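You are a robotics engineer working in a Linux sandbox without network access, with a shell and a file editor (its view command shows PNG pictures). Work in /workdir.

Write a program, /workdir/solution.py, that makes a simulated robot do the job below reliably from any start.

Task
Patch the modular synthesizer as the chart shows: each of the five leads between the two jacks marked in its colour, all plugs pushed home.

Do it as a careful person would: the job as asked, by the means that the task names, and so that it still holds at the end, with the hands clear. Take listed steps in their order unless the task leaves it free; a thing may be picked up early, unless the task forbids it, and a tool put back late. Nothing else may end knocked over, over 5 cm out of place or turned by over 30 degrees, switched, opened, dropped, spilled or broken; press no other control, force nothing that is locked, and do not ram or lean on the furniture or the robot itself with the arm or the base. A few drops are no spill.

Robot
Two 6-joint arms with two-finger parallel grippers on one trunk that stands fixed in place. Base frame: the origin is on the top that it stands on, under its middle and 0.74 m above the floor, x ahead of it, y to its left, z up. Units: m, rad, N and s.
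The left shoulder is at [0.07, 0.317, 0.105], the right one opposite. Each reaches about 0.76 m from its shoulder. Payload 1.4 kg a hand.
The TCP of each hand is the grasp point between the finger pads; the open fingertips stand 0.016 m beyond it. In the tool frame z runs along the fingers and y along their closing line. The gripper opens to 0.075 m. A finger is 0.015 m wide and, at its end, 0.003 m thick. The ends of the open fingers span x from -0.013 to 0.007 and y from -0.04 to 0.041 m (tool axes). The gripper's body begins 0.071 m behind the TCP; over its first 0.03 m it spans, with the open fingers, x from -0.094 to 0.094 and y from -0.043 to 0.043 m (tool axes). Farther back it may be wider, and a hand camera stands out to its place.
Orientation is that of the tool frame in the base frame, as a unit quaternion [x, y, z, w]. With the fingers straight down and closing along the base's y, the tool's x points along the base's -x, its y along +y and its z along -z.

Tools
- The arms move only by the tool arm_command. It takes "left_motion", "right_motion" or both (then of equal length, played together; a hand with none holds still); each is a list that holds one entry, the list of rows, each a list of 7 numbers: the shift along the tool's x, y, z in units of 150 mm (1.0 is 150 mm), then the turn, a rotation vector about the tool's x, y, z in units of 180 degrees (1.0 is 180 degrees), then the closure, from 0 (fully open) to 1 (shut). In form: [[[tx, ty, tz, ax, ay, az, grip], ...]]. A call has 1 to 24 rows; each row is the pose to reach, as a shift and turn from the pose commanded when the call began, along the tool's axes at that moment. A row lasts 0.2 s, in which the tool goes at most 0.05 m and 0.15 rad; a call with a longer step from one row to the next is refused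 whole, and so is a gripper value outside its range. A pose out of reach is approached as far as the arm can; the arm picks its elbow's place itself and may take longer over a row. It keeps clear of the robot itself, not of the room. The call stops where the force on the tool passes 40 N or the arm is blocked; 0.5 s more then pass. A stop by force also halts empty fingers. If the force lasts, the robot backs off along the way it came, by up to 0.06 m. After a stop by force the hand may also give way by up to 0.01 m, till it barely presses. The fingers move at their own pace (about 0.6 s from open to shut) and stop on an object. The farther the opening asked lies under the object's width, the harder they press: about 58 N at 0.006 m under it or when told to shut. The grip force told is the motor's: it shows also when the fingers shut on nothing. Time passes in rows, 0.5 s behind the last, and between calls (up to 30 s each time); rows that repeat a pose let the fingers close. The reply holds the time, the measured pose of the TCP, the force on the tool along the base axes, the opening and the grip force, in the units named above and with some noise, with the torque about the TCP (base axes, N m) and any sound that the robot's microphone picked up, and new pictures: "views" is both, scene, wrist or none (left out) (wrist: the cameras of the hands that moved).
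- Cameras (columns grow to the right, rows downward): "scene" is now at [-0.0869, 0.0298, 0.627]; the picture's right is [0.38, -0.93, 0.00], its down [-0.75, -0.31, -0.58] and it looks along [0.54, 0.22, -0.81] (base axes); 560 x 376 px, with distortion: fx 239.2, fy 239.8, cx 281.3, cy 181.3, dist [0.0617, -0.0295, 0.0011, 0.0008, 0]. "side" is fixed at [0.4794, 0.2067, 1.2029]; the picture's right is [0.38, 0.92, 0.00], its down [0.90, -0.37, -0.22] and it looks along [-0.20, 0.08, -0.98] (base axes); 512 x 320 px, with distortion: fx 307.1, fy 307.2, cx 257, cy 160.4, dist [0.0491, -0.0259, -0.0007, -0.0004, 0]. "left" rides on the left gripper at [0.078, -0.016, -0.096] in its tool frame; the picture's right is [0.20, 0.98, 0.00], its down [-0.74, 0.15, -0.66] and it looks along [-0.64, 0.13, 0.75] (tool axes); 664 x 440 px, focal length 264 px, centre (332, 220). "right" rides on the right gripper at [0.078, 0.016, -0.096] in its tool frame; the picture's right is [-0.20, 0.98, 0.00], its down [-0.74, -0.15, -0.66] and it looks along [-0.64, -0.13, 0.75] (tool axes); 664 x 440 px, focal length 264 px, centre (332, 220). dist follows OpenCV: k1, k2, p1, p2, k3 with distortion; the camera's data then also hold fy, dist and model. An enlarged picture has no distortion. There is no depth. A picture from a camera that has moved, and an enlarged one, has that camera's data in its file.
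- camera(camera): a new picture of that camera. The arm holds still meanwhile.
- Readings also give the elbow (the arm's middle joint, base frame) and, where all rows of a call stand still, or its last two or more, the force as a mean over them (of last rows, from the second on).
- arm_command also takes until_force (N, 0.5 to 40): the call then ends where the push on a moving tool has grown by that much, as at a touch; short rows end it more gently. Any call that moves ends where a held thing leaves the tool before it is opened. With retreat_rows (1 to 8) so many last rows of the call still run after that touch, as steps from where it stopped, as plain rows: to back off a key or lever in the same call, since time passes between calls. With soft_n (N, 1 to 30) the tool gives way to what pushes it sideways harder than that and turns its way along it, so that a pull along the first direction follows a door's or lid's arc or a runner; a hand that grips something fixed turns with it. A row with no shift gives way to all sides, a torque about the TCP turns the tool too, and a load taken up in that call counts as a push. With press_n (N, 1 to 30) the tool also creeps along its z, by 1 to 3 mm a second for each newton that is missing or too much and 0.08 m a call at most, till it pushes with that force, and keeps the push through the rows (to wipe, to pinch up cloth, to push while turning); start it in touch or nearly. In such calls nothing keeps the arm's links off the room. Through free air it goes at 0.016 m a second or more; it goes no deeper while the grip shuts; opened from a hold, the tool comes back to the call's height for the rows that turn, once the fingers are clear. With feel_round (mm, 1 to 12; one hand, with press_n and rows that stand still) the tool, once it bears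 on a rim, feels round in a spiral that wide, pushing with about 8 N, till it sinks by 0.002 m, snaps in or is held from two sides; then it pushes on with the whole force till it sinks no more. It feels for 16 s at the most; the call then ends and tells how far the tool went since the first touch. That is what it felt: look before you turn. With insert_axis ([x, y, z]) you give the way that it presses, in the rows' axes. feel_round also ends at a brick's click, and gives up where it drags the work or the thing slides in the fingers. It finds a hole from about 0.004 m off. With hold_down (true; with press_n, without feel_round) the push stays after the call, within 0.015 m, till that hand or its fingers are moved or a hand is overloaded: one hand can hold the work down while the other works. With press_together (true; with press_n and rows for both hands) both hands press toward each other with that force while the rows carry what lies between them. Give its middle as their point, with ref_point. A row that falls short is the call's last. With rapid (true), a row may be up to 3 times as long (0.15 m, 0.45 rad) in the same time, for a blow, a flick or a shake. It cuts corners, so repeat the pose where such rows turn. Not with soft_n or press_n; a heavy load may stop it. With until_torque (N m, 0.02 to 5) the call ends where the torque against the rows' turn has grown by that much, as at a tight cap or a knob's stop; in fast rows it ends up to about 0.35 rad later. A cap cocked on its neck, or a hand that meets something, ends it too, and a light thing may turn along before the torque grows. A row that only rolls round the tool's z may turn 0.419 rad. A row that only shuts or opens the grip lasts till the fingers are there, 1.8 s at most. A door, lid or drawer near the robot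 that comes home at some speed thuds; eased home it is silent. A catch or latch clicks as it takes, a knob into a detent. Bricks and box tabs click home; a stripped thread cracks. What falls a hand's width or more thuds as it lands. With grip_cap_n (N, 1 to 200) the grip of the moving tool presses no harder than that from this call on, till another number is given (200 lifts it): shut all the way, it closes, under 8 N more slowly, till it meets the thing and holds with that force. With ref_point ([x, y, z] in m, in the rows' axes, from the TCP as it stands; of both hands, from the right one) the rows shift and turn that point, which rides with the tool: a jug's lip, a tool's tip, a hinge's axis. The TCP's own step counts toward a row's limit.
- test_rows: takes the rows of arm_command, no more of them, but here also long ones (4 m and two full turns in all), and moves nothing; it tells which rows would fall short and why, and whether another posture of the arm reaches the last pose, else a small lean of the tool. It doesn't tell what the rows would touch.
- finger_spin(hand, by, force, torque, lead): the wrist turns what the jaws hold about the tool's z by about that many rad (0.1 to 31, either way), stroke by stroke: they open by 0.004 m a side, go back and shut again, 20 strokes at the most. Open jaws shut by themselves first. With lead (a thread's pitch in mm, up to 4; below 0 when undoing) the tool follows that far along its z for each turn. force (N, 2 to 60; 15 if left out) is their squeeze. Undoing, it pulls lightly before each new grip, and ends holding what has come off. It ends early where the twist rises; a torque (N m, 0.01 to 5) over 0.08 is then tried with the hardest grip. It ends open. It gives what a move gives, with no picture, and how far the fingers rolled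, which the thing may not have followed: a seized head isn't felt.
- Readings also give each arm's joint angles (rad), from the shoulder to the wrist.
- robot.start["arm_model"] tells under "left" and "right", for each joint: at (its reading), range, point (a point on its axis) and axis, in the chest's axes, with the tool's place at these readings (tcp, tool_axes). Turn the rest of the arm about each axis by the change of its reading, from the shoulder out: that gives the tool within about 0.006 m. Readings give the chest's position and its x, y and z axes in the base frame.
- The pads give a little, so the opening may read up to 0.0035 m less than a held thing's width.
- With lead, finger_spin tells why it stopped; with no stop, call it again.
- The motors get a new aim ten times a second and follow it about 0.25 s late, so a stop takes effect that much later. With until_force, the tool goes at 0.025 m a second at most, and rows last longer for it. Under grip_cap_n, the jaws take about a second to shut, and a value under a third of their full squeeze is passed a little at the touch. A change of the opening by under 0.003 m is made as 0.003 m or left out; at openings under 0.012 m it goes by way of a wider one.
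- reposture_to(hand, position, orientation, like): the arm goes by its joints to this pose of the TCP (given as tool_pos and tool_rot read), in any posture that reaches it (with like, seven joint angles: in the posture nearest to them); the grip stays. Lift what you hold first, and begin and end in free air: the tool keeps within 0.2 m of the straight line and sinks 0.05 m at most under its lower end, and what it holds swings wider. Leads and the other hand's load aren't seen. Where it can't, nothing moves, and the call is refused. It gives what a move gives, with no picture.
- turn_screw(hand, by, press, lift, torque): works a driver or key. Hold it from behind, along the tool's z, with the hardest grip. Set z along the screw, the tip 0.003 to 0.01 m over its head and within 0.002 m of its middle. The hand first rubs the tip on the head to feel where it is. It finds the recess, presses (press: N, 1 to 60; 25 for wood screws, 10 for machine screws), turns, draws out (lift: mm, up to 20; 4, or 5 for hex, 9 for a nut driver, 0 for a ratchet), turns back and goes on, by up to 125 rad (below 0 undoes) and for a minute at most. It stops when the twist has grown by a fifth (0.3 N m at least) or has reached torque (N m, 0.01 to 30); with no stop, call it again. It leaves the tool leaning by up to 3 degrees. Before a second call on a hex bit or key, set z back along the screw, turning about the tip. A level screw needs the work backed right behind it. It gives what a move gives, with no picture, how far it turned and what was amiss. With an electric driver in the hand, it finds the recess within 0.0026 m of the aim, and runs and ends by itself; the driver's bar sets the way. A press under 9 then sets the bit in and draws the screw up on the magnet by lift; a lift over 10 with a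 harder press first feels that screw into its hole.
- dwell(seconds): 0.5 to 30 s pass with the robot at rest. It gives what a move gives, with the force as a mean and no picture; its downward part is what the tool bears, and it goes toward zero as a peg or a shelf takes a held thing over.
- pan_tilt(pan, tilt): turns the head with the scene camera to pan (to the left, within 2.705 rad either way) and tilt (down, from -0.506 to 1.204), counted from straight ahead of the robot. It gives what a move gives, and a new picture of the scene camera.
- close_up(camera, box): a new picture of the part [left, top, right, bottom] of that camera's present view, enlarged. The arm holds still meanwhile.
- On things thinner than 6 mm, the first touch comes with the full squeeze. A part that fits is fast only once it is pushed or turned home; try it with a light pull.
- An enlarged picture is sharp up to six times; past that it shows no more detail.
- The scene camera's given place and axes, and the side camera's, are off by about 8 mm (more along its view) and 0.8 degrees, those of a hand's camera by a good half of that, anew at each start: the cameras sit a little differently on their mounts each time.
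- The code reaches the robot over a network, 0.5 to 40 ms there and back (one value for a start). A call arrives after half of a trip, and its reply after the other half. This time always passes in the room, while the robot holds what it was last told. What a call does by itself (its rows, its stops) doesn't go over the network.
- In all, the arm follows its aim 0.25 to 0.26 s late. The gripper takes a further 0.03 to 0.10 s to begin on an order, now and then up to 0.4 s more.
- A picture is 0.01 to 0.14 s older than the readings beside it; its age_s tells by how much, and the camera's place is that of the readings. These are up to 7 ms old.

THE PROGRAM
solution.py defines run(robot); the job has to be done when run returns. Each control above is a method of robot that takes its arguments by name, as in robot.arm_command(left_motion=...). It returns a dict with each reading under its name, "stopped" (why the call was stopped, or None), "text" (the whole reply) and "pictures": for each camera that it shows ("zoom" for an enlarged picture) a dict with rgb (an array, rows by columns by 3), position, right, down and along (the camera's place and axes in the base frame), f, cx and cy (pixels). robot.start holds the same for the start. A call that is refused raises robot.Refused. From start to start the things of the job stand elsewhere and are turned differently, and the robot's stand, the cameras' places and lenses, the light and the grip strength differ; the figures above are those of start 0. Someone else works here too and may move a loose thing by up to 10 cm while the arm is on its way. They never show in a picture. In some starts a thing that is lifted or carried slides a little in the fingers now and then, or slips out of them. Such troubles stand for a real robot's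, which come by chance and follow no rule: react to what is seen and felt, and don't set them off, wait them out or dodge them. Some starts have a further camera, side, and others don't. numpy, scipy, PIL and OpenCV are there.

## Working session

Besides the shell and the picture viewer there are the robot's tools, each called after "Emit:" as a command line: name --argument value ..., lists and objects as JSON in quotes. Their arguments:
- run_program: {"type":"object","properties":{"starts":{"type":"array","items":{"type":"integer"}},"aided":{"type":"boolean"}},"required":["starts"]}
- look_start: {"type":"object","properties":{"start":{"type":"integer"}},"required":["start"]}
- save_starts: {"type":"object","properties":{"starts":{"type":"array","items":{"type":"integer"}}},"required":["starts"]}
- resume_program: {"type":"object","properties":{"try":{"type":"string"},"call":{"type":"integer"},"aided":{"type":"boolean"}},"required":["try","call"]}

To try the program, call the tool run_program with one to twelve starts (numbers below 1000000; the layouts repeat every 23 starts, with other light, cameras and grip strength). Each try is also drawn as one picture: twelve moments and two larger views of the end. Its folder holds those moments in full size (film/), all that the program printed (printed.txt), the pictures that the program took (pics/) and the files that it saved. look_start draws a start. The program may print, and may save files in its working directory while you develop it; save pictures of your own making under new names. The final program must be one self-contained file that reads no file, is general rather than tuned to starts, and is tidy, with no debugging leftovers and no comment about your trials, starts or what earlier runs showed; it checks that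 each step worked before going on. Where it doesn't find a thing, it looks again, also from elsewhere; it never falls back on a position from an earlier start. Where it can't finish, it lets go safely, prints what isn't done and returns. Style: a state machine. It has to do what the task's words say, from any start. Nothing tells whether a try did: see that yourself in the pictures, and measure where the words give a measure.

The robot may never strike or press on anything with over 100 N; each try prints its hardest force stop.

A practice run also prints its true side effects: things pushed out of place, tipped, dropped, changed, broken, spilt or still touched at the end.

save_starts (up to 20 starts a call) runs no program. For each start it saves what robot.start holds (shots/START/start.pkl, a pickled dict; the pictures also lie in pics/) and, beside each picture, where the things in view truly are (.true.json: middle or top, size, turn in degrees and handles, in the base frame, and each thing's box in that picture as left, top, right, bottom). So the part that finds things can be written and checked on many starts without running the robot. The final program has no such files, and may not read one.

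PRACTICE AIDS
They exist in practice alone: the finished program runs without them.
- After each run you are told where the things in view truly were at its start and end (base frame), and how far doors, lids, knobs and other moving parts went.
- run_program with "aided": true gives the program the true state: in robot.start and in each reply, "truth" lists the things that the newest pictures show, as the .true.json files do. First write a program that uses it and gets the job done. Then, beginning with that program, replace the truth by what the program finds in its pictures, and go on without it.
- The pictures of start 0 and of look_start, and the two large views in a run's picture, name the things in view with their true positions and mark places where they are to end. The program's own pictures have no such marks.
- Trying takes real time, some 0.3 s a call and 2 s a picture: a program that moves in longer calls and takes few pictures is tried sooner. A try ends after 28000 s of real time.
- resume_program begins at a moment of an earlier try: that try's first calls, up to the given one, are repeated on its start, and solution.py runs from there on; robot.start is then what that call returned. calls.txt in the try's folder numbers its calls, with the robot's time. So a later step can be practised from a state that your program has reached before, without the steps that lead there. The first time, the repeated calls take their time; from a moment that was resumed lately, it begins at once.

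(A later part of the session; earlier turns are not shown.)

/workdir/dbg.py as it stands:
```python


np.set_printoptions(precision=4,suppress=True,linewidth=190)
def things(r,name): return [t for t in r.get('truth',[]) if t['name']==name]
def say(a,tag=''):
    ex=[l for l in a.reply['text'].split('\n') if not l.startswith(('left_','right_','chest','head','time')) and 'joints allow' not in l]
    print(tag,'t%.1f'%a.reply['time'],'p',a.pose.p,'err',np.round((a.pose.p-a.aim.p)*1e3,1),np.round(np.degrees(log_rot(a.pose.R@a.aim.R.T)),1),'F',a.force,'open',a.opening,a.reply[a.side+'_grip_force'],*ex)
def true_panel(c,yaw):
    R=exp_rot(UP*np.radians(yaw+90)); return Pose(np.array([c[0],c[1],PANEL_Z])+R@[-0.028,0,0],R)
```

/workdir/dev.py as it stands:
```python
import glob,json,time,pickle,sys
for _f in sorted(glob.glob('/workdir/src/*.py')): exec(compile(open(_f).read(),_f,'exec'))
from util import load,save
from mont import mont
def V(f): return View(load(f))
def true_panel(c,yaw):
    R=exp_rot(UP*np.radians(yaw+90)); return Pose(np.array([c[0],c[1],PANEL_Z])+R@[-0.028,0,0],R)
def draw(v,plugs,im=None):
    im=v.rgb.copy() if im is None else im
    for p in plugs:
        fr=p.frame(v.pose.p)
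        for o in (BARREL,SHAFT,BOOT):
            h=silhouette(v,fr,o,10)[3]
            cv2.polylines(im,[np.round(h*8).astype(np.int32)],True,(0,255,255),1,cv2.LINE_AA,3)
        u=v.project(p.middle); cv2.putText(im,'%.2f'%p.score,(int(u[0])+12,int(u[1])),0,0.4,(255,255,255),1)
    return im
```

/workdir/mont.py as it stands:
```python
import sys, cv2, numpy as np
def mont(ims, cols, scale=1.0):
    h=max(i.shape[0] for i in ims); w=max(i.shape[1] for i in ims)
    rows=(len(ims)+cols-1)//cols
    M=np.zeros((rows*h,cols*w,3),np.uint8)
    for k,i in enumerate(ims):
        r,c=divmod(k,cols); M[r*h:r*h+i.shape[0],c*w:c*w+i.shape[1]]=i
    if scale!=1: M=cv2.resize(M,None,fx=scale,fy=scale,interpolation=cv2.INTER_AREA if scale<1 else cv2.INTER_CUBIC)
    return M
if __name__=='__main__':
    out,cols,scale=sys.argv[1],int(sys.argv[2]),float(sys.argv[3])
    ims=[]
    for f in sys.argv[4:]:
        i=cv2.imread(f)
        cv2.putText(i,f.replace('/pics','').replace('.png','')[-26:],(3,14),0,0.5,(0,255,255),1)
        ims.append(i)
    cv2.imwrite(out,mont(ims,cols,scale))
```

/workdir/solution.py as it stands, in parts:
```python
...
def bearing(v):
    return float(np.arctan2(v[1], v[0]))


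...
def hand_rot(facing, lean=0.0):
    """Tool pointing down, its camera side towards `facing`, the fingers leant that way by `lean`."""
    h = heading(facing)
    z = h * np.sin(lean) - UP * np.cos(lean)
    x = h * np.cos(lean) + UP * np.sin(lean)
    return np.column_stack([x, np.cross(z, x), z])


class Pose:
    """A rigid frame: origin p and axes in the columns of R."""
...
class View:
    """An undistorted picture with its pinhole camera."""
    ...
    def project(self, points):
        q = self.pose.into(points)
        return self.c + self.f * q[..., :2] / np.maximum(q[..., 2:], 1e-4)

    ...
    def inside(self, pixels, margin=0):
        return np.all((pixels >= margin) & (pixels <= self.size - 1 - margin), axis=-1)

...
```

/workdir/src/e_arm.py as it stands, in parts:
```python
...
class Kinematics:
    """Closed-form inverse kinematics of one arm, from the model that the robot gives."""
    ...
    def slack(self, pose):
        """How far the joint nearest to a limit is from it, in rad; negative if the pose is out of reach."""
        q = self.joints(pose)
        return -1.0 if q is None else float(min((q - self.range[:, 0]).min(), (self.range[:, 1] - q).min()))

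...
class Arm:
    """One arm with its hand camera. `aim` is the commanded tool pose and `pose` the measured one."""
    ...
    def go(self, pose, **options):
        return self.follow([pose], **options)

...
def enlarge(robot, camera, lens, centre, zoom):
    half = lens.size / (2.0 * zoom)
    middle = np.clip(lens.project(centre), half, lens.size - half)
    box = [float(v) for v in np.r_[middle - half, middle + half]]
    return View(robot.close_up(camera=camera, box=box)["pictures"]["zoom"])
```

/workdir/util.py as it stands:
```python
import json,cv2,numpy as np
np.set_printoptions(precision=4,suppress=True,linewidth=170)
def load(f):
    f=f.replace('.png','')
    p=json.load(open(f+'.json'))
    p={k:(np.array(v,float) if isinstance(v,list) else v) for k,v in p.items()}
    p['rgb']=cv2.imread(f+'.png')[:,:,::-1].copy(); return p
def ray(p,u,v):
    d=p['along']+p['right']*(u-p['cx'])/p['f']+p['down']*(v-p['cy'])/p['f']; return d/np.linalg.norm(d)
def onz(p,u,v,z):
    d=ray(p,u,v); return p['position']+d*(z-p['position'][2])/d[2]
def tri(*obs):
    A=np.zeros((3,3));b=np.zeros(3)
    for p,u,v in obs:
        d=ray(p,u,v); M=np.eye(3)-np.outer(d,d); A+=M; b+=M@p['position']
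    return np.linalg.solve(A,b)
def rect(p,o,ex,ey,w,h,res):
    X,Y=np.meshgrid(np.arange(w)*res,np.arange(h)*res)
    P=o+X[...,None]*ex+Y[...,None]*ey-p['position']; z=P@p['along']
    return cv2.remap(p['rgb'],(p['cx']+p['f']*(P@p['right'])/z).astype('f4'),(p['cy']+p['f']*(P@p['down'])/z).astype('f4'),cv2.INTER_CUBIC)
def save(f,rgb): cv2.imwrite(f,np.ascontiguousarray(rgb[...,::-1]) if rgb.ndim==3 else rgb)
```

View /workdir/start0/pics/000_scene.png

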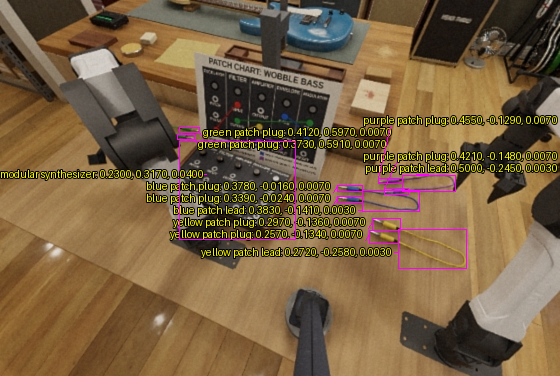

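```bash
cd /workdir && python3 mont.py v/a.png 4 0.85 shots/{0,1,2,3,4,5,6,7,8,9,10,11}/pics/*scene.png; ls shots/0/pics runs/011_start2 runs/011_start2/pics; cat shots/2/pics/*scene.true.json | head -c 3000
```

```text
runs/011_start2:
calls.txt
film
film.png
pics
printed.txt
solution.py

runs/011_start2/pics:
061_zoom.json
061_zoom.png
062_left.json
062_left.png
064_zoom.json
064_zoom.png
065_left.json
065_left.png
067_left.json
067_left.png
069_left.json
069_left.png
071_left.json
071_left.png
073_left.json
073_left.png
077_left.json
077_left.png
080_left.json
080_left.png
084_left.json
084_left.png
087_left.json
087_left.png
090_left.json
090_left.png
094_left.json
094_left.png
097_left.json
097_left.png
098_zoom.json
098_zoom.png

shots/0/pics:
000_left.json
000_left.png
000_left.true.json
000_right.json
000_right.png
000_right.true.json
000_scene.json
000_scene.png
000_scene.true.json
000_side.json
000_side.png
000_side.true.json
{"time_s": 0.0, "things": [{"name": "red patch lead", "centre": [0.288, 0.696, 0.003], "corners": [[0.302, 0.607, 0.007], [0.309, 0.771, 0.002], [0.278, 0.771, 0.002], [0.262, 0.609, 0.007]], "top_z": 0.007}, {"name": "red patch plug", "centre": [0.3, 0.571, 0.007], "size": [0.014, 0.014, 0.075], "yaw": 178.0, "tilt": 90, "foot_top_z": [0.0, 0.014], "box": [113, 76, 134, 86]}, {"name": "red patch plug", "centre": [0.26, 0.574, 0.007], "size": [0.014, 0.014, 0.075], "yaw": 178.0, "tilt": 90, "foot_top_z": [0.0, 0.014]}, {"name": "yellow patch lead", "centre": [0.201, -0.286, 0.003], "corners": [[0.178, -0.356, 0.002], [0.266, -0.224, 0.007], [0.233, -0.202, 0.007], [0.149, -0.335, 0.002]], "top_z": 0.007, "box": [423, 176, 496, 240]}, {"name": "yellow patch plug", "centre": [0.252, -0.172, 0.007], "size": [0.014, 0.014, 0.075], "yaw": -31.0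, "tilt": 90, "foot_top_z": [0.0, 0.014], "box": [397, 163, 425, 189]}, {"name": "yellow patch plug", "centre": [0.286, -0.194, 0.007], "size": [0.014, 0.014, 0.075], "yaw": -32.0, "tilt": 90, "foot_top_z": [0.0, 0.014], "box": [409, 153, 437, 178]}, {"name": "green patch lead", "centre": [0.481, 0.741, 0.003], "corners": [[0.473, 0.648, 0.007], [0.515, 0.807, 0.002], [0.485, 0.815, 0.002], [0.438, 0.668, 0.007]], "top_z": 0.007, "box": [79, 7, 125, 34]}, {"name": "green patch plug", "centre": [0.455, 0.617, 0.007], "size": [0.014, 0.014, 0.075], "yaw": 152.0, "tilt": 90, "foot_top_z": [0.0, 0.014], "box": [124, 27, 141, 44]}, {"name": "green patch plug", "centre": [0.421, 0.637, 0.007], "size": [0.014, 0.014, 0.075], "yaw": 151.0, "tilt": 90, "foot_top_z": [0.0, 0.014], "box": [112, 34, 129, 50]}, {"name": "blue patch lead", "centre": [0.34, -0.217, 0.003], "corners": [[0.324, -0.291, 0.002], [0.353, -0.287, 0.002], [0.363, -0.13, 0.007], [0.323, -0.129, 0.007]], "top_z": 0.007, "box": [396, 129, 472, 165]}, {"name": "blue patch plug", "centre": [0.324, -0.094, 0.007], "size": [0.014, 0.014, 0.075], "yaw": 0.0, "tilt": 90, "foot_top_z": [0.0, 0.014], "box": [364, 134, 396, 146]}, {"name": "blue patch plug", "centre": [0.364, -0.095, 0.007], "size": [0.014, 0.014, 0.075], "yaw": 0.0, "tilt": 90, "foot_top_z": [0.0, 0.014], "box": [367, 121, 400, 132]}, {"name": "purple patch lead", "centre": [0.469, -0.289, 0.003], "corners": [[0.471, -0.36, 0.002], [0.506, -0.352, 0.002], [0.464, -0.199, 0.007], [0.426, -0.21, 0.007]], "top_z": 0.007, "box": [434, 102, 505, 122]}, {"name": "purple patch plug", "centre": [0.416, -0.175, 0.007], "size": [0.014, 0.014, 0.075], "yaw": 18.0, "tilt": 90, "foot_top_z": [0.0, 0.014], "box": [405, 113, 438, 120]}, {"name": "purple patch plug", "centre":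 [0.455, -0.165, 0.007], "size": [0.014, 0.014, 0.075], "yaw": 17.0, "tilt": 90, "foot_top_z": [0.0, 0.014], "box": [402, 100, 434, 107]}, {"name": "modular synthesizer", "centre": [0.239, 0.204, 0.04], "size": [0.334, 0.19, 0.08], "yaw": -91.0, "tilt": 0, "foot_top_z": [0.0, 0.08], "box": [154, 71, 331, 194]}]}
```

View /workdir/v/a.png

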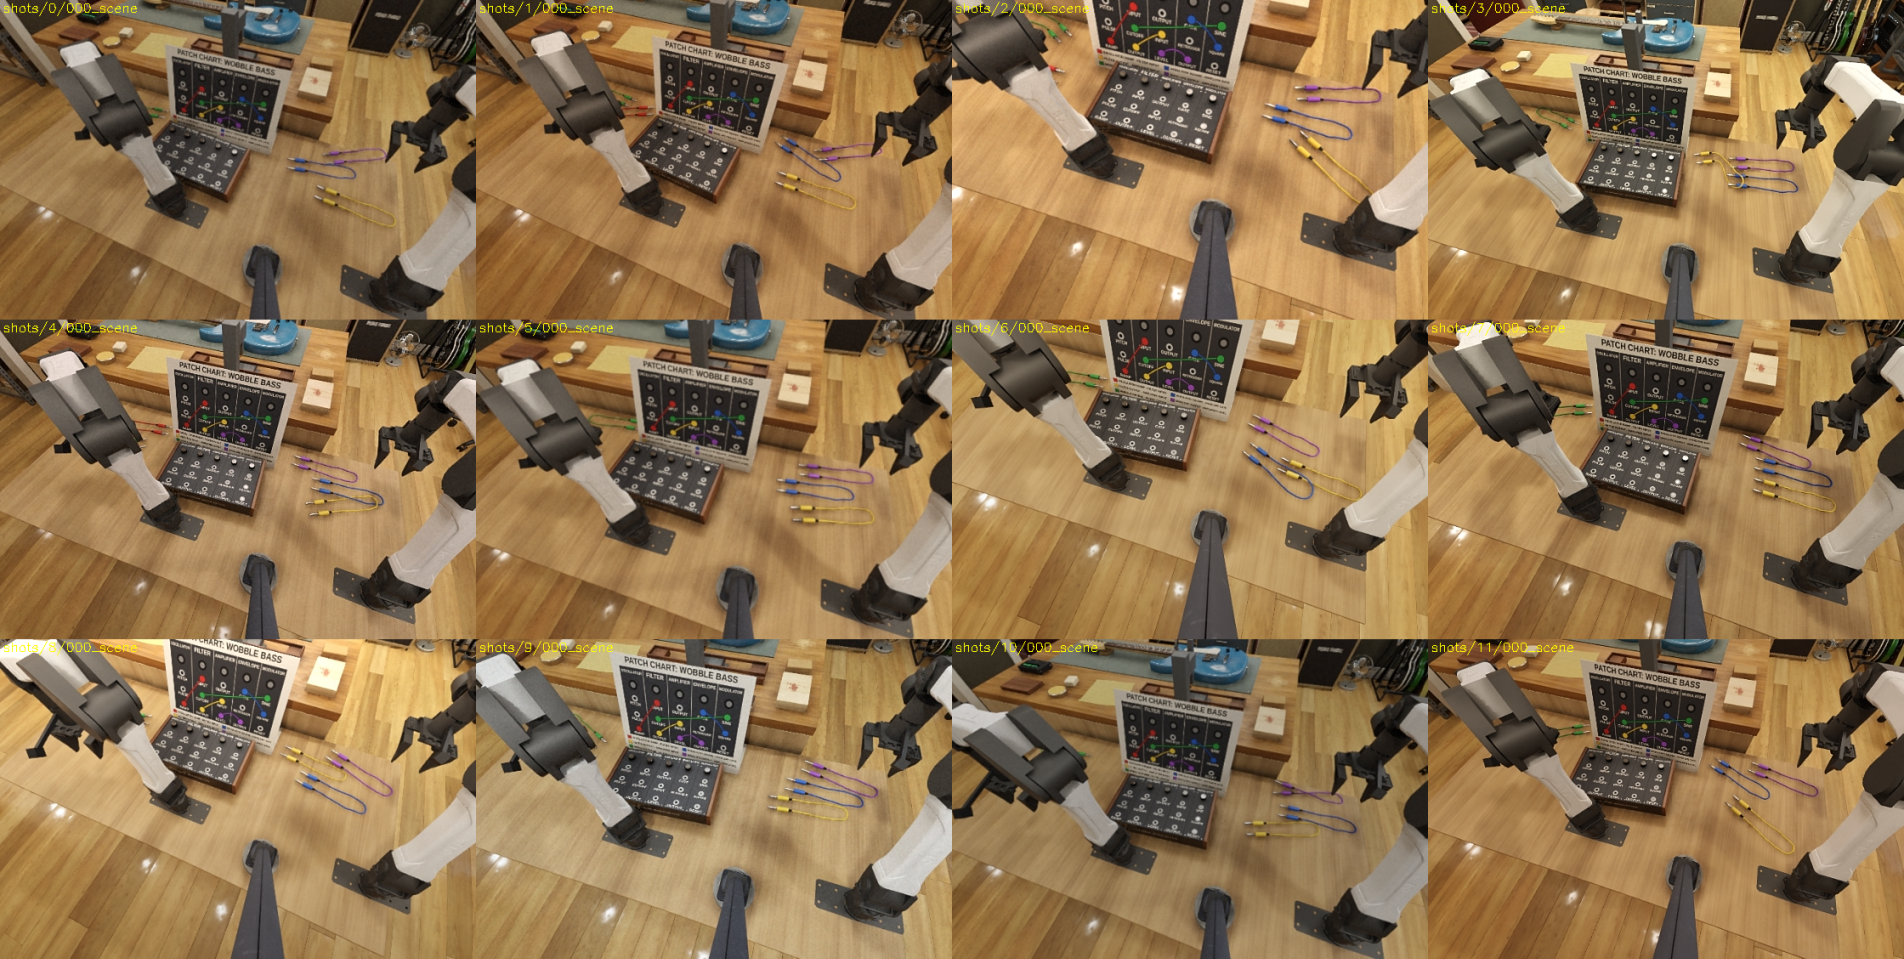

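View /workdir/runs/011_start2/film.png

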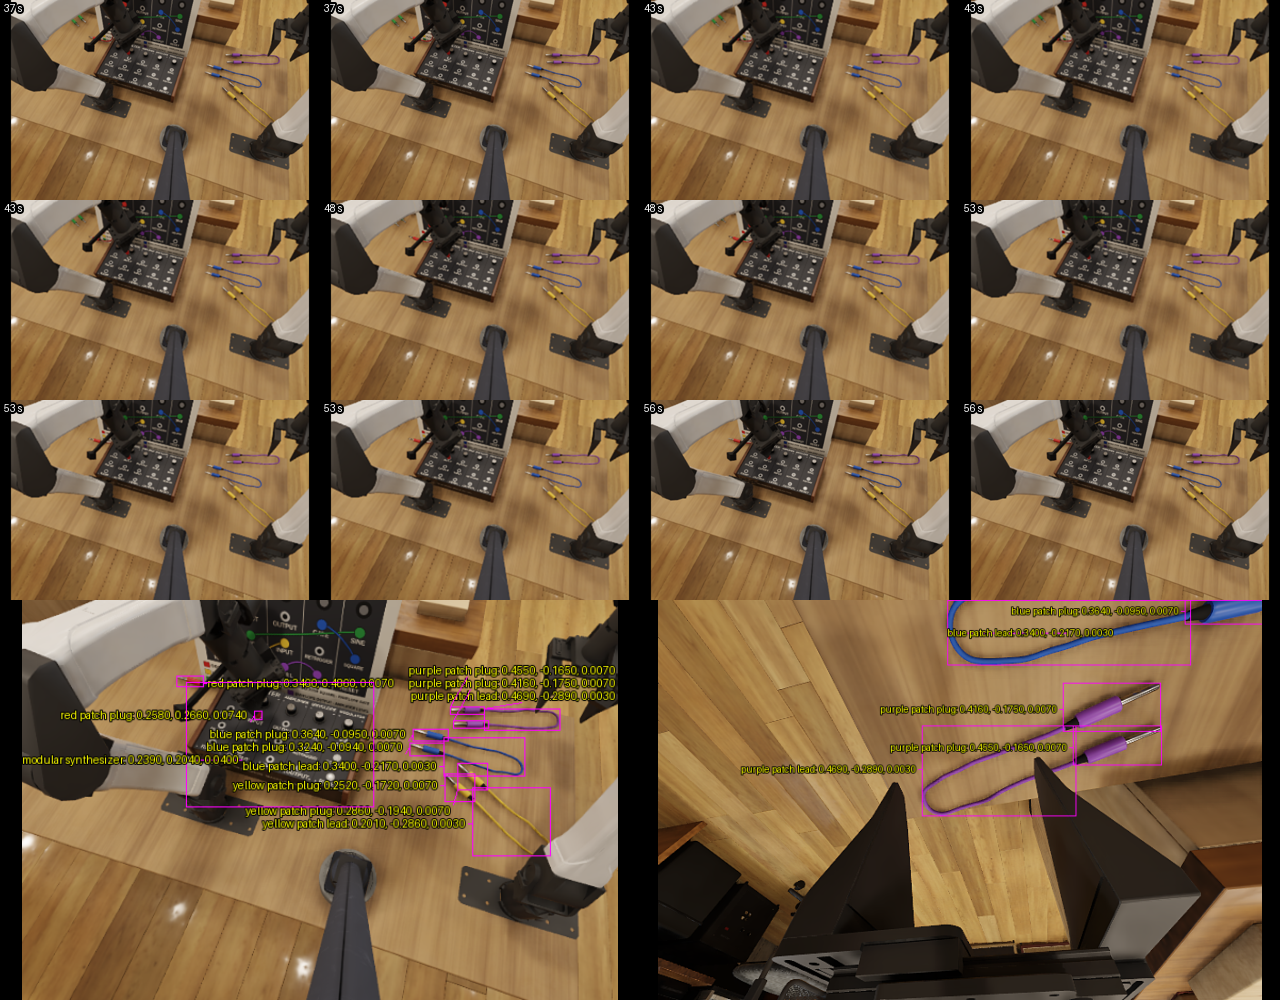

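```bash
cd /workdir && cat runs/011_start2/printed.txt; tail -5 runs/011_start2/calls.txt; python3 - <<'E'
import pickle,json
import numpy as np
for s in range(23):
    T={}
    for c in ('scene','side','left','right'):
        try: d=json.load(open(f'shots/{s}/pics/000_{c}.true.json'))
        except: continue
        for t in d['things']:
            T[(t['name'],tuple(t['centre']))]=t
    sy=[t for t in T.values() if 'synth' in t['name']][0]
    print(s,sy['centre'][:2],sy['yaw']+90,' | '.join(t['name'][0]+' %.2f %.2f %d'%(t['centre'][0],t['centre'][1],t['yaw']+90) for t in T.values() if 'plug' in t['name']))
E
```

```text
[-0.0024  0.0026  0.0184] [0.2547 0.0039 0.967 ] 0.7586206896551724
   tip [ 0.4 -4.5 10.5] tilt [-0.1  1.2] 12 [([0.257, 0.262, 0.115], 2)]
h t38.5 p [0.2535 0.27   0.1396] err [ 0.1 -1.   0.4] [ 0.3 -0.1  0.1] F [ 0.5 -0.5  1. ] open 0.0126 53.3
   tip [ 0.9 -1.   9.5] tilt [-0.1  0.4] 12 [([0.258, 0.266, 0.115], 1)]
h t39.5 p [0.2518 0.2724 0.1341] err [-0.7 -0.   0.4] [ 0.5  0.1 -0.3] F [ 1.1 -1.3  1.8] open 0.0126 53.2
   tip [-1.3  1.   3.8] tilt [-0.3  0.2] 13 [([0.256, 0.268, 0.109], 2)]
h t40.4 p [0.2527 0.2716 0.1327] err [-0.6  0.  -0.2] [ 0.2 -0.1 -0.3] F [ 0.  -0.8  0.3] open 0.0126 52.9
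   tip [ 0.1 -0.4  2.7] tilt [ 0.2 -0.4] 12 [([0.257, 0.267, 0.108], 1)]
h t41.4 p [0.2528 0.2713 0.1322] err [-0.6 -0.3 -1. ] [-0.1 -0.  -0.3] F [ 0.  -0.1 -0.7] open 0.0126 53.2
   tip [ 0.1 -0.2  2. ] tilt [ 0.  -0.3] 12 [([0.257, 0.267, 0.107], 1)]
d t42.6 p [0.254  0.2713 0.128 ] err [ 0.7 -0.1 -0.2] [-0.2 -0.1 -0.4] F [0.4 0.1 1.2] open 0.0126 53.1
d t43.5 p [0.2541 0.2708 0.1233] err [ 0.8 -0.5  0.1] [-0.3 -0.2 -0.3] F [0.7 1.1 1.4] open 0.0126 53.3
   tip [ 1.9 -0.8 -6.9] tilt [ 0.2 -0.5] 12 [([0.258, 0.266, 0.098], 1)]
d t44.7 p [0.2543 0.2706 0.1184] err [ 1.  -0.6  0.2] [-0.3 -0.2 -0.3] F [ 1.  -0.2  0.9] open 0.0126 53.1
d t45.6 p [0.2542 0.2707 0.1163] err [ 1.  -0.4  3.1] [-0.3 -0.2 -0.3] F [1.  0.1 4.4] open 0.0126 52.8
   tip [  1.8  -1.1 -13.7] tilt [ 0.2 -0.5] 13 [([0.259, 0.266, 0.092], 1)]
d t46.8 p [0.2537 0.2703 0.1125] err [ 0.5 -0.7  4.3] [-0.4 -0.6 -0.3] F [-0.5  0.   3.9] open 0.0126 53.1
d t47.8 p [0.2537 0.2709 0.1099] err [0.5 0.  6.7] [-0.3 -0.7 -0.2] F [-0.3 -0.3  7.1] open 0.0126 53.5
   tip [  1.9  -0.8 -19.7] tilt [ 0.7 -0.5] 13 [([0.258, 0.266, 0.085], 1)]
d t48.9 p [0.2532 0.2704 0.1083] err [ 0.1 -0.4 10.1] [-0.4 -0.8 -0.2] F [-1.4  1.2  9.9] open 0.0126 53.4
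d t49.9 p [0.2533 0.2703 0.1044] err [ 0.2 -0.4 11.2] [-0.3 -0.9 -0. ] F [-0.5  0.9 12.3] open 0.0126 53.3
   tip [  1.8  -1.2 -25.1] tilt [ 1.  -0.5] 13 [([0.258, 0.266, 0.08], 0)]
d t51.0 p [0.253  0.2702 0.1002] err [-0.1 -0.4 12. ] [-0.4 -1.2 -0. ] F [-2.6  0.5 12.7] open 0.0126 52.9
d t52.0 p [0.2529 0.2702 0.0976] err [-0.1 -0.3 14.4] [-0.3 -1.2  0.1] F [-2.9  0.5 14.8] open 0.0126 52.8 heard: snap
   tip [  2.   -1.3 -31.9] tilt [ 1.2 -0.5] 13 [([0.258, 0.266, 0.074], 0)]
d t53.2 p [0.253  0.2701 0.0965] err [-0.  -0.3 18.3] [-0.3 -1.5  0.3] F [-3.2  0.6 18.8] open 0.0126 52.8
d t54.1 p [0.2529 0.2698 0.0954] err [-0.1 -0.5 22.2] [-0.4 -1.5  0.2] F [-3.2  2.7 22.4] open 0.0126 53.2
   tip [  2.7  -1.5 -31.6] tilt [ 2.1 -0.7] 13 [([0.258, 0.266, 0.074], 0)]
d t55.3 p [0.2528 0.2698 0.0949] err [-0.1 -0.4 26.7] [-0.5 -1.9  0.3] F [-4.3  2.2 26.1] open 0.0126 52.9
d t56.2 p [0.2512 0.2701 0.0931] err [-1.6  0.  29.9] [-0.5 -2.   0.4] F [-4.8  2.4 30.1] open 0.0126 53.5
   tip [  3.6  -1.7 -32.2] tilt [ 3.  -0.8] 12 [([0.258, 0.266, 0.074], 0)]
82 54.2 s camera
83 55.3 s arm_command
84 56.2 s arm_command
85 56.3 s camera
86 56.5 s close_up
0 [0.23, 0.317] -2.0 r 0.29 0.63 -79 | r 0.25 0.63 -79 | y 0.26 -0.13 90 | y 0.30 -0.14 89 | g 0.41 0.60 -78 | g 0.37 0.59 -78 | b 0.34 -0.02 104 | b 0.38 -0.02 105 | p 0.42 -0.15 -62 | p 0.46 -0.13 119
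1 [0.24, 0.276] -5.0 r 0.42 0.54 -63 | r 0.38 0.53 -63 | y 0.27 -0.07 91 | y 0.31 -0.07 91 | g 0.44 0.64 264 | g 0.40 0.64 264 | b 0.42 -0.03 70 | b 0.46 -0.04 70 | p 0.42 -0.18 -80 | p 0.46 -0.16 119
2 [0.239, 0.204] -1.0 r 0.30 0.57 268 | r 0.26 0.57 268 | y 0.25 -0.17 59 | y 0.29 -0.19 58 | g 0.46 0.62 242 | g 0.42 0.64 241 | b 0.32 -0.09 90 | b 0.36 -0.10 90 | p 0.42 -0.17 108 | p 0.46 -0.17 107
3 [0.249, 0.208] 2.0 r 0.30 0.65 255 | r 0.26 0.66 256 | y 0.36 -0.04 112 | y 0.40 -0.02 112 | g 0.46 0.57 254 | g 0.42 0.58 255 | b 0.28 -0.16 186 | b 0.33 -0.16 98 | p 0.36 -0.17 94 | p 0.40 -0.16 101
4 [0.239, 0.231] 3.0 r 0.42 0.54 -82 | r 0.38 0.54 -81 | y 0.24 -0.14 125 | y 0.28 -0.13 -74 | g 0.31 0.60 -58 | g 0.28 0.58 -58 | b 0.33 -0.14 3 | b 0.37 -0.14 96 | p 0.41 -0.06 91 | p 0.45 -0.06 90
5 [0.237, 0.293] -2.0 r 0.30 0.62 -87 | r 0.26 0.62 -87 | y 0.24 -0.15 108 | y 0.28 -0.14 107 | g 0.48 0.54 -83 | g 0.44 0.53 -83 | b 0.32 -0.09 100 | b 0.36 -0.09 101 | p 0.41 -0.16 101 | p 0.45 -0.15 100
6 [0.229, 0.285] 4.0 r 0.29 0.63 270 | r 0.25 0.63 -90 | y 0.23 -0.18 92 | y 0.27 -0.19 84 | g 0.41 0.54 -84 | g 0.37 0.54 -83 | b 0.25 -0.07 67 | b 0.29 -0.08 69 | p 0.37 -0.06 76 | p 0.41 -0.07 76
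7 [0.224, 0.198] -1.0 r 0.30 0.63 -77 | r 0.26 0.62 -77 | y 0.27 -0.19 91 | y 0.31 -0.19 91 | g 0.44 0.53 -67 | g 0.40 0.51 -67 | b 0.35 -0.18 92 | b 0.39 -0.18 92 | p 0.43 -0.12 82 | p 0.47 -0.13 81
8 [0.249, 0.315] 2.0 r 0.29 0.73 203 | r 0.25 0.71 105 | y 0.38 0.02 85 | y 0.41 0.02 84 | g 0.34 0.63 -72 | g 0.30 0.62 -70 | b 0.29 -0.06 82 | b 0.33 -0.06 83 | p 0.42 -0.13 72 | p 0.46 -0.14 71
9 [0.236, 0.28] 4.0 r 0.28 0.61 -77 | r 0.25 0.60 -77 | y 0.27 -0.08 98 | y 0.31 -0.08 98 | g 0.38 0.61 245 | g 0.34 0.63 246 | b 0.35 -0.12 91 | b 0.39 -0.12 91 | p 0.43 -0.16 80 | p 0.47 -0.17 79Traceback (most recent call last):
  File "<stdin>", line 10, in <module>
IndexError: list index out of range
```

```bash
cd /workdir && python3 - <<'E'
import pickle,json
import numpy as np
np.set_printoptions(precision=3,suppress=True,linewidth=190)
for s in range(23):
    st=pickle.load(open(f'shots/{s}/start.pkl','rb'))
    p=st['pictures']['scene']
    print(s,np.array(st['left_tool_pos']),np.array(st['right_tool_pos']),np.array(p['position']),round(p['f']),p['rgb'].shape[:2],st['pictures']['left']['rgb'].shape[:2],round(st['pictures']['left']['f']),'side' in st['pictures'],np.array(st['chest position']), np.array(st['arm_model']['left']['point'][0]))
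print(st.keys()); print(np.array(st['arm_model']['left']['range'])); print(st['pictures']['scene'].keys())
E
cat shots/2/pics/000_side.true.json | python3 -c "
import json,sys
for t in json.load(sys.stdin)['things']: 
    if 'plug' not in t['name'] and 'lead' not in t['name']: print(t)"
```

```text
0 [0.16  0.537 0.127] [ 0.398 -0.297  0.118] [-0.087  0.03   0.627] 239 (376, 560) (440, 664) 264 True [-0.     0.     0.105] [ 0.06   0.3   -0.041]
1 [0.165 0.539 0.127] [ 0.398 -0.296  0.119] [-0.088  0.029  0.625] 248 (376, 560) (440, 664) 264 True [ 0.    -0.     0.105] [ 0.06   0.3   -0.041]
2 [0.171 0.533 0.13 ] [ 0.398 -0.297  0.121] [-0.099  0.018  0.612] 296 (376, 560) (440, 664) 264 True [0.    0.    0.105] [ 0.06   0.3   -0.041]
3 [0.172 0.538 0.122] [ 0.398 -0.297  0.121] [-0.082  0.017  0.628] 228 (376, 560) (440, 664) 264 True [0.    0.    0.105] [ 0.06   0.3   -0.041]
4 [0.168 0.538 0.136] [ 0.398 -0.297  0.12 ] [-0.088  0.024  0.624] 233 (376, 560) (440, 664) 264 True [-0.     0.     0.105] [ 0.06   0.3   -0.041]
5 [0.162 0.54  0.121] [ 0.398 -0.297  0.12 ] [-0.086  0.022  0.625] 258 (376, 560) (440, 664) 264 True [-0.    -0.     0.105] [ 0.06   0.3   -0.041]
6 [0.162 0.54  0.14 ] [ 0.398 -0.297  0.121] [-0.101  0.019  0.611] 254 (376, 560) (440, 664) 264 True [-0.    -0.     0.105] [ 0.06   0.3   -0.041]
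7 [0.197 0.521 0.125] [ 0.396 -0.297  0.121] [-0.091  0.02   0.62 ] 257 (376, 560) (440, 664) 264 True [0.    0.    0.105] [ 0.06   0.3   -0.041]
8 [0.069 0.572 0.131] [ 0.398 -0.297  0.12 ] [-0.099  0.027  0.615] 235 (376, 560) (440, 664) 264 True [ 0.    -0.     0.105] [ 0.06   0.3   -0.041]
9 [0.163 0.54  0.135] [ 0.398 -0.296  0.121] [-0.09   0.021  0.621] 264 (376, 560) (440, 664) 264 True [-0.     0.     0.105] [ 0.06   0.3   -0.041]
10 [0.08  0.571 0.143] [ 0.397 -0.297  0.121] [-0.085  0.026  0.627] 241 (376, 560) (440, 664) 264 True [0.    0.    0.105] [ 0.06   0.3   -0.041]
11 [0.164 0.54  0.119] [ 0.397 -0.297  0.122] [-0.092  0.021  0.619] 239 (376, 560) (440, 664) 264 True [0.    0.    0.105] [ 0.06   0.3   -0.041]
12 [0.17  0.538 0.116] [ 0.397 -0.297  0.119] [-0.081  0.021  0.63 ] 264 (376, 560) (440, 664) 264 True [0.    0.    0.105] [ 0.06   0.3   -0.041]
13 [0.165 0.539 0.128] [ 0.398 -0.297  0.121] [-0.091  0.021  0.62 ] 256 (376, 560) (440, 664) 264 True [ 0.    -0.     0.105] [ 0.06   0.3   -0.041]
14 [0.164 0.536 0.128] [ 0.397 -0.297  0.121] [-0.09   0.019  0.62 ] 262 (376, 560) (440, 664) 264 True [-0.    -0.     0.105] [ 0.06   0.3   -0.041]
15 [0.166 0.539 0.134] [ 0.398 -0.297  0.119] [-0.099  0.025  0.614] 263 (376, 560) (440, 664) 264 True [-0.     0.     0.105] [ 0.06   0.3   -0.041]
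16 [0.165 0.54  0.126] [ 0.398 -0.297  0.12 ] [-0.079  0.022  0.634] 258 (376, 560) (440, 664) 264 True [ 0.    -0.     0.105] [ 0.06   0.3   -0.041]
17 [0.069 0.572 0.131] [ 0.397 -0.297  0.12 ] [-0.086  0.025  0.626] 247 (376, 560) (440, 664) 264 True [ 0.    -0.     0.105] [ 0.06   0.3   -0.041]
18 [0.085 0.642 0.129] [ 0.397 -0.297  0.121] [-0.087  0.025  0.625] 256 (376, 560) (440, 664) 264 True [-0.     0.     0.105] [ 0.06   0.3   -0.041]
19 [0.196 0.527 0.117] [ 0.398 -0.297  0.121] [-0.079  0.018  0.632] 235 (376, 560) (440, 664) 264 True [ 0.    -0.     0.105] [ 0.06   0.3   -0.041]
20 [0.168 0.538 0.137] [ 0.396 -0.297  0.122] [-0.076  0.026  0.639] 237 (376, 560) (440, 664) 264 True [ 0.    -0.     0.105] [ 0.06   0.3   -0.041]
21 [0.091 0.642 0.127] [ 0.398 -0.297  0.125] [-0.095  0.019  0.615] 295 (376, 560) (440, 664) 264 True [-0.    -0.     0.105] [ 0.06   0.3   -0.041]
22 [0.171 0.537 0.128] [ 0.399 -0.296  0.12 ] [-0.091  0.022  0.62 ] 268 (376, 560) (440, 664) 264 True [-0.     0.     0.105] [ 0.06   0.3   -0.041]
dict_keys(['stopped', 'text', 'time', 'left_tool_pos', 'left_tool_rot', 'left_contact_force', 'left_moment', 'left_opening', 'left_grip_force', 'left_joint angles', 'left_elbow', 'right_tool_pos', 'right_tool_rot', 'right_contact_force', 'right_moment', 'right_opening', 'right_grip_force', 'right_joint angles', 'right_elbow', 'chest position', 'chest axes', 'head pan, tilt', 'pictures', 'arm_model'])
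[[-2.583  3.019]
 [-1.536  2.059]
 [ 0.     0.   ]
 [ 0.035  3.054]
 [-1.536  1.536]
 [ 0.035  3.107]
 [-2.059  2.059]]
dict_keys(['position', 'right', 'down', 'along', 'f', 'cx', 'cy', 'fy', 'dist', 'model', 'age_s', 'rgb'])
{'name': 'modular synthesizer', 'centre': [0.239, 0.204, 0.04], 'size': [0.334, 0.19, 0.08], 'yaw': -91.0, 'tilt': 0, 'foot_top_z': [0.0, 0.08], 'box': [190, 140, 295, 206]}
```

```bash
cd /workdir && cat >> src/e_arm.py <<'E'


class Head:
    """The scene camera on its pan and tilt mount."""

    def __init__(self, robot):
        self.robot = robot
        self.lens = View(robot.start["pictures"]["scene"])

    def look(self, centre, radius):
        """An undistorted picture of what lies within `radius` of a point; turns the head if it has to."""
        sight = np.asarray(centre) - self.lens.pose.p
        half = self.lens.f * radius / np.linalg.norm(sight)
        if not self.lens.inside(self.lens.project(centre), min(1.3 * half, 0.4 * self.lens.size[1])):
            tilt = min(np.arctan2(-sight[2], np.hypot(*sight[:2])), 1.2)
            self.lens = View(self.robot.pan_tilt(pan=bearing(sight), tilt=float(tilt))["pictures"]["scene"])
        return enlarge(self.robot, "scene", self.lens, centre, max(self.lens.size[1] / (2 * half), 1.05))
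E
cat > build.sh <<'E'
#!/bin/bash
# build.sh [exp]  -> solution.py
cd /workdir
if [ -n "$1" ]; then cat src/*.py dbg.py exp/$1.py > solution.py; else cat src/*.py > solution.py; fi
python3 -m py_compile solution.py
E
chmod +x build.sh
cat > exp/e7.py <<'E'
def run(robot):
    L=Arm(robot,'left'); R=Arm(robot,'right'); H=Head(robot)
    L.go(Pose([0.08,0.66,0.17],hand_rot(np.radians(-90),np.radians(-15))),step=0.045,turn=0.14); say(L)
    H.look([0.27,0.26,0.08],0.25)
    H.look([0.42,0.30,0.16],0.17)
    H.look([0.33,-0.15,0.0],0.2)
    L.go(Pose([0.26,0.70,0.2],hand_rot(np.radians(-120),np.radians(-15))),step=0.045,turn=0.14); say(L)
    L.look()
    L.go(Pose([0.36,0.68,0.14],hand_rot(np.radians(160),np.radians(-15))),step=0.045,turn=0.14); say(L)
    L.look()
E
./build.sh e7; python3 - <<'E'
exec(open('/workdir/dev.py').read())
st=pickle.load(open('/workdir/shots/0/start.pkl','rb'))
K=Kinematics(st,'left')
for p,f,l in (([0.08,0.66,0.17],-90,-15),([0.26,0.70,0.2],-120,-15),([0.26,0.70,0.2],-120,-25),([0.36,0.68,0.14],160,-15),([0.36,0.68,0.14],200,-25)):
    print(K.slack(Pose(p,hand_rot(np.radians(f),np.radians(l)))))
print(K.wrist,K.shoulder,K.upper,K.fore,K.link)
E
```

```text
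0.2455019789288415
-1.0
0.20978438021495904
-1.0
0.2896700768727958
[-0.044  -0.0001 -0.1663] [0.02   0.1049] [-0.     0.264] [0.245 0.06 ] 0.07401038654519576
```

```bash
cd /workdir && sed -i 's/np.radians(-120),np.radians(-15)/np.radians(-120),np.radians(-25)/; s/np.radians(160),np.radians(-15)/np.radians(200),np.radians(-25)/' exp/e7.py && ./build.sh e7
```

```text
(no output)
```

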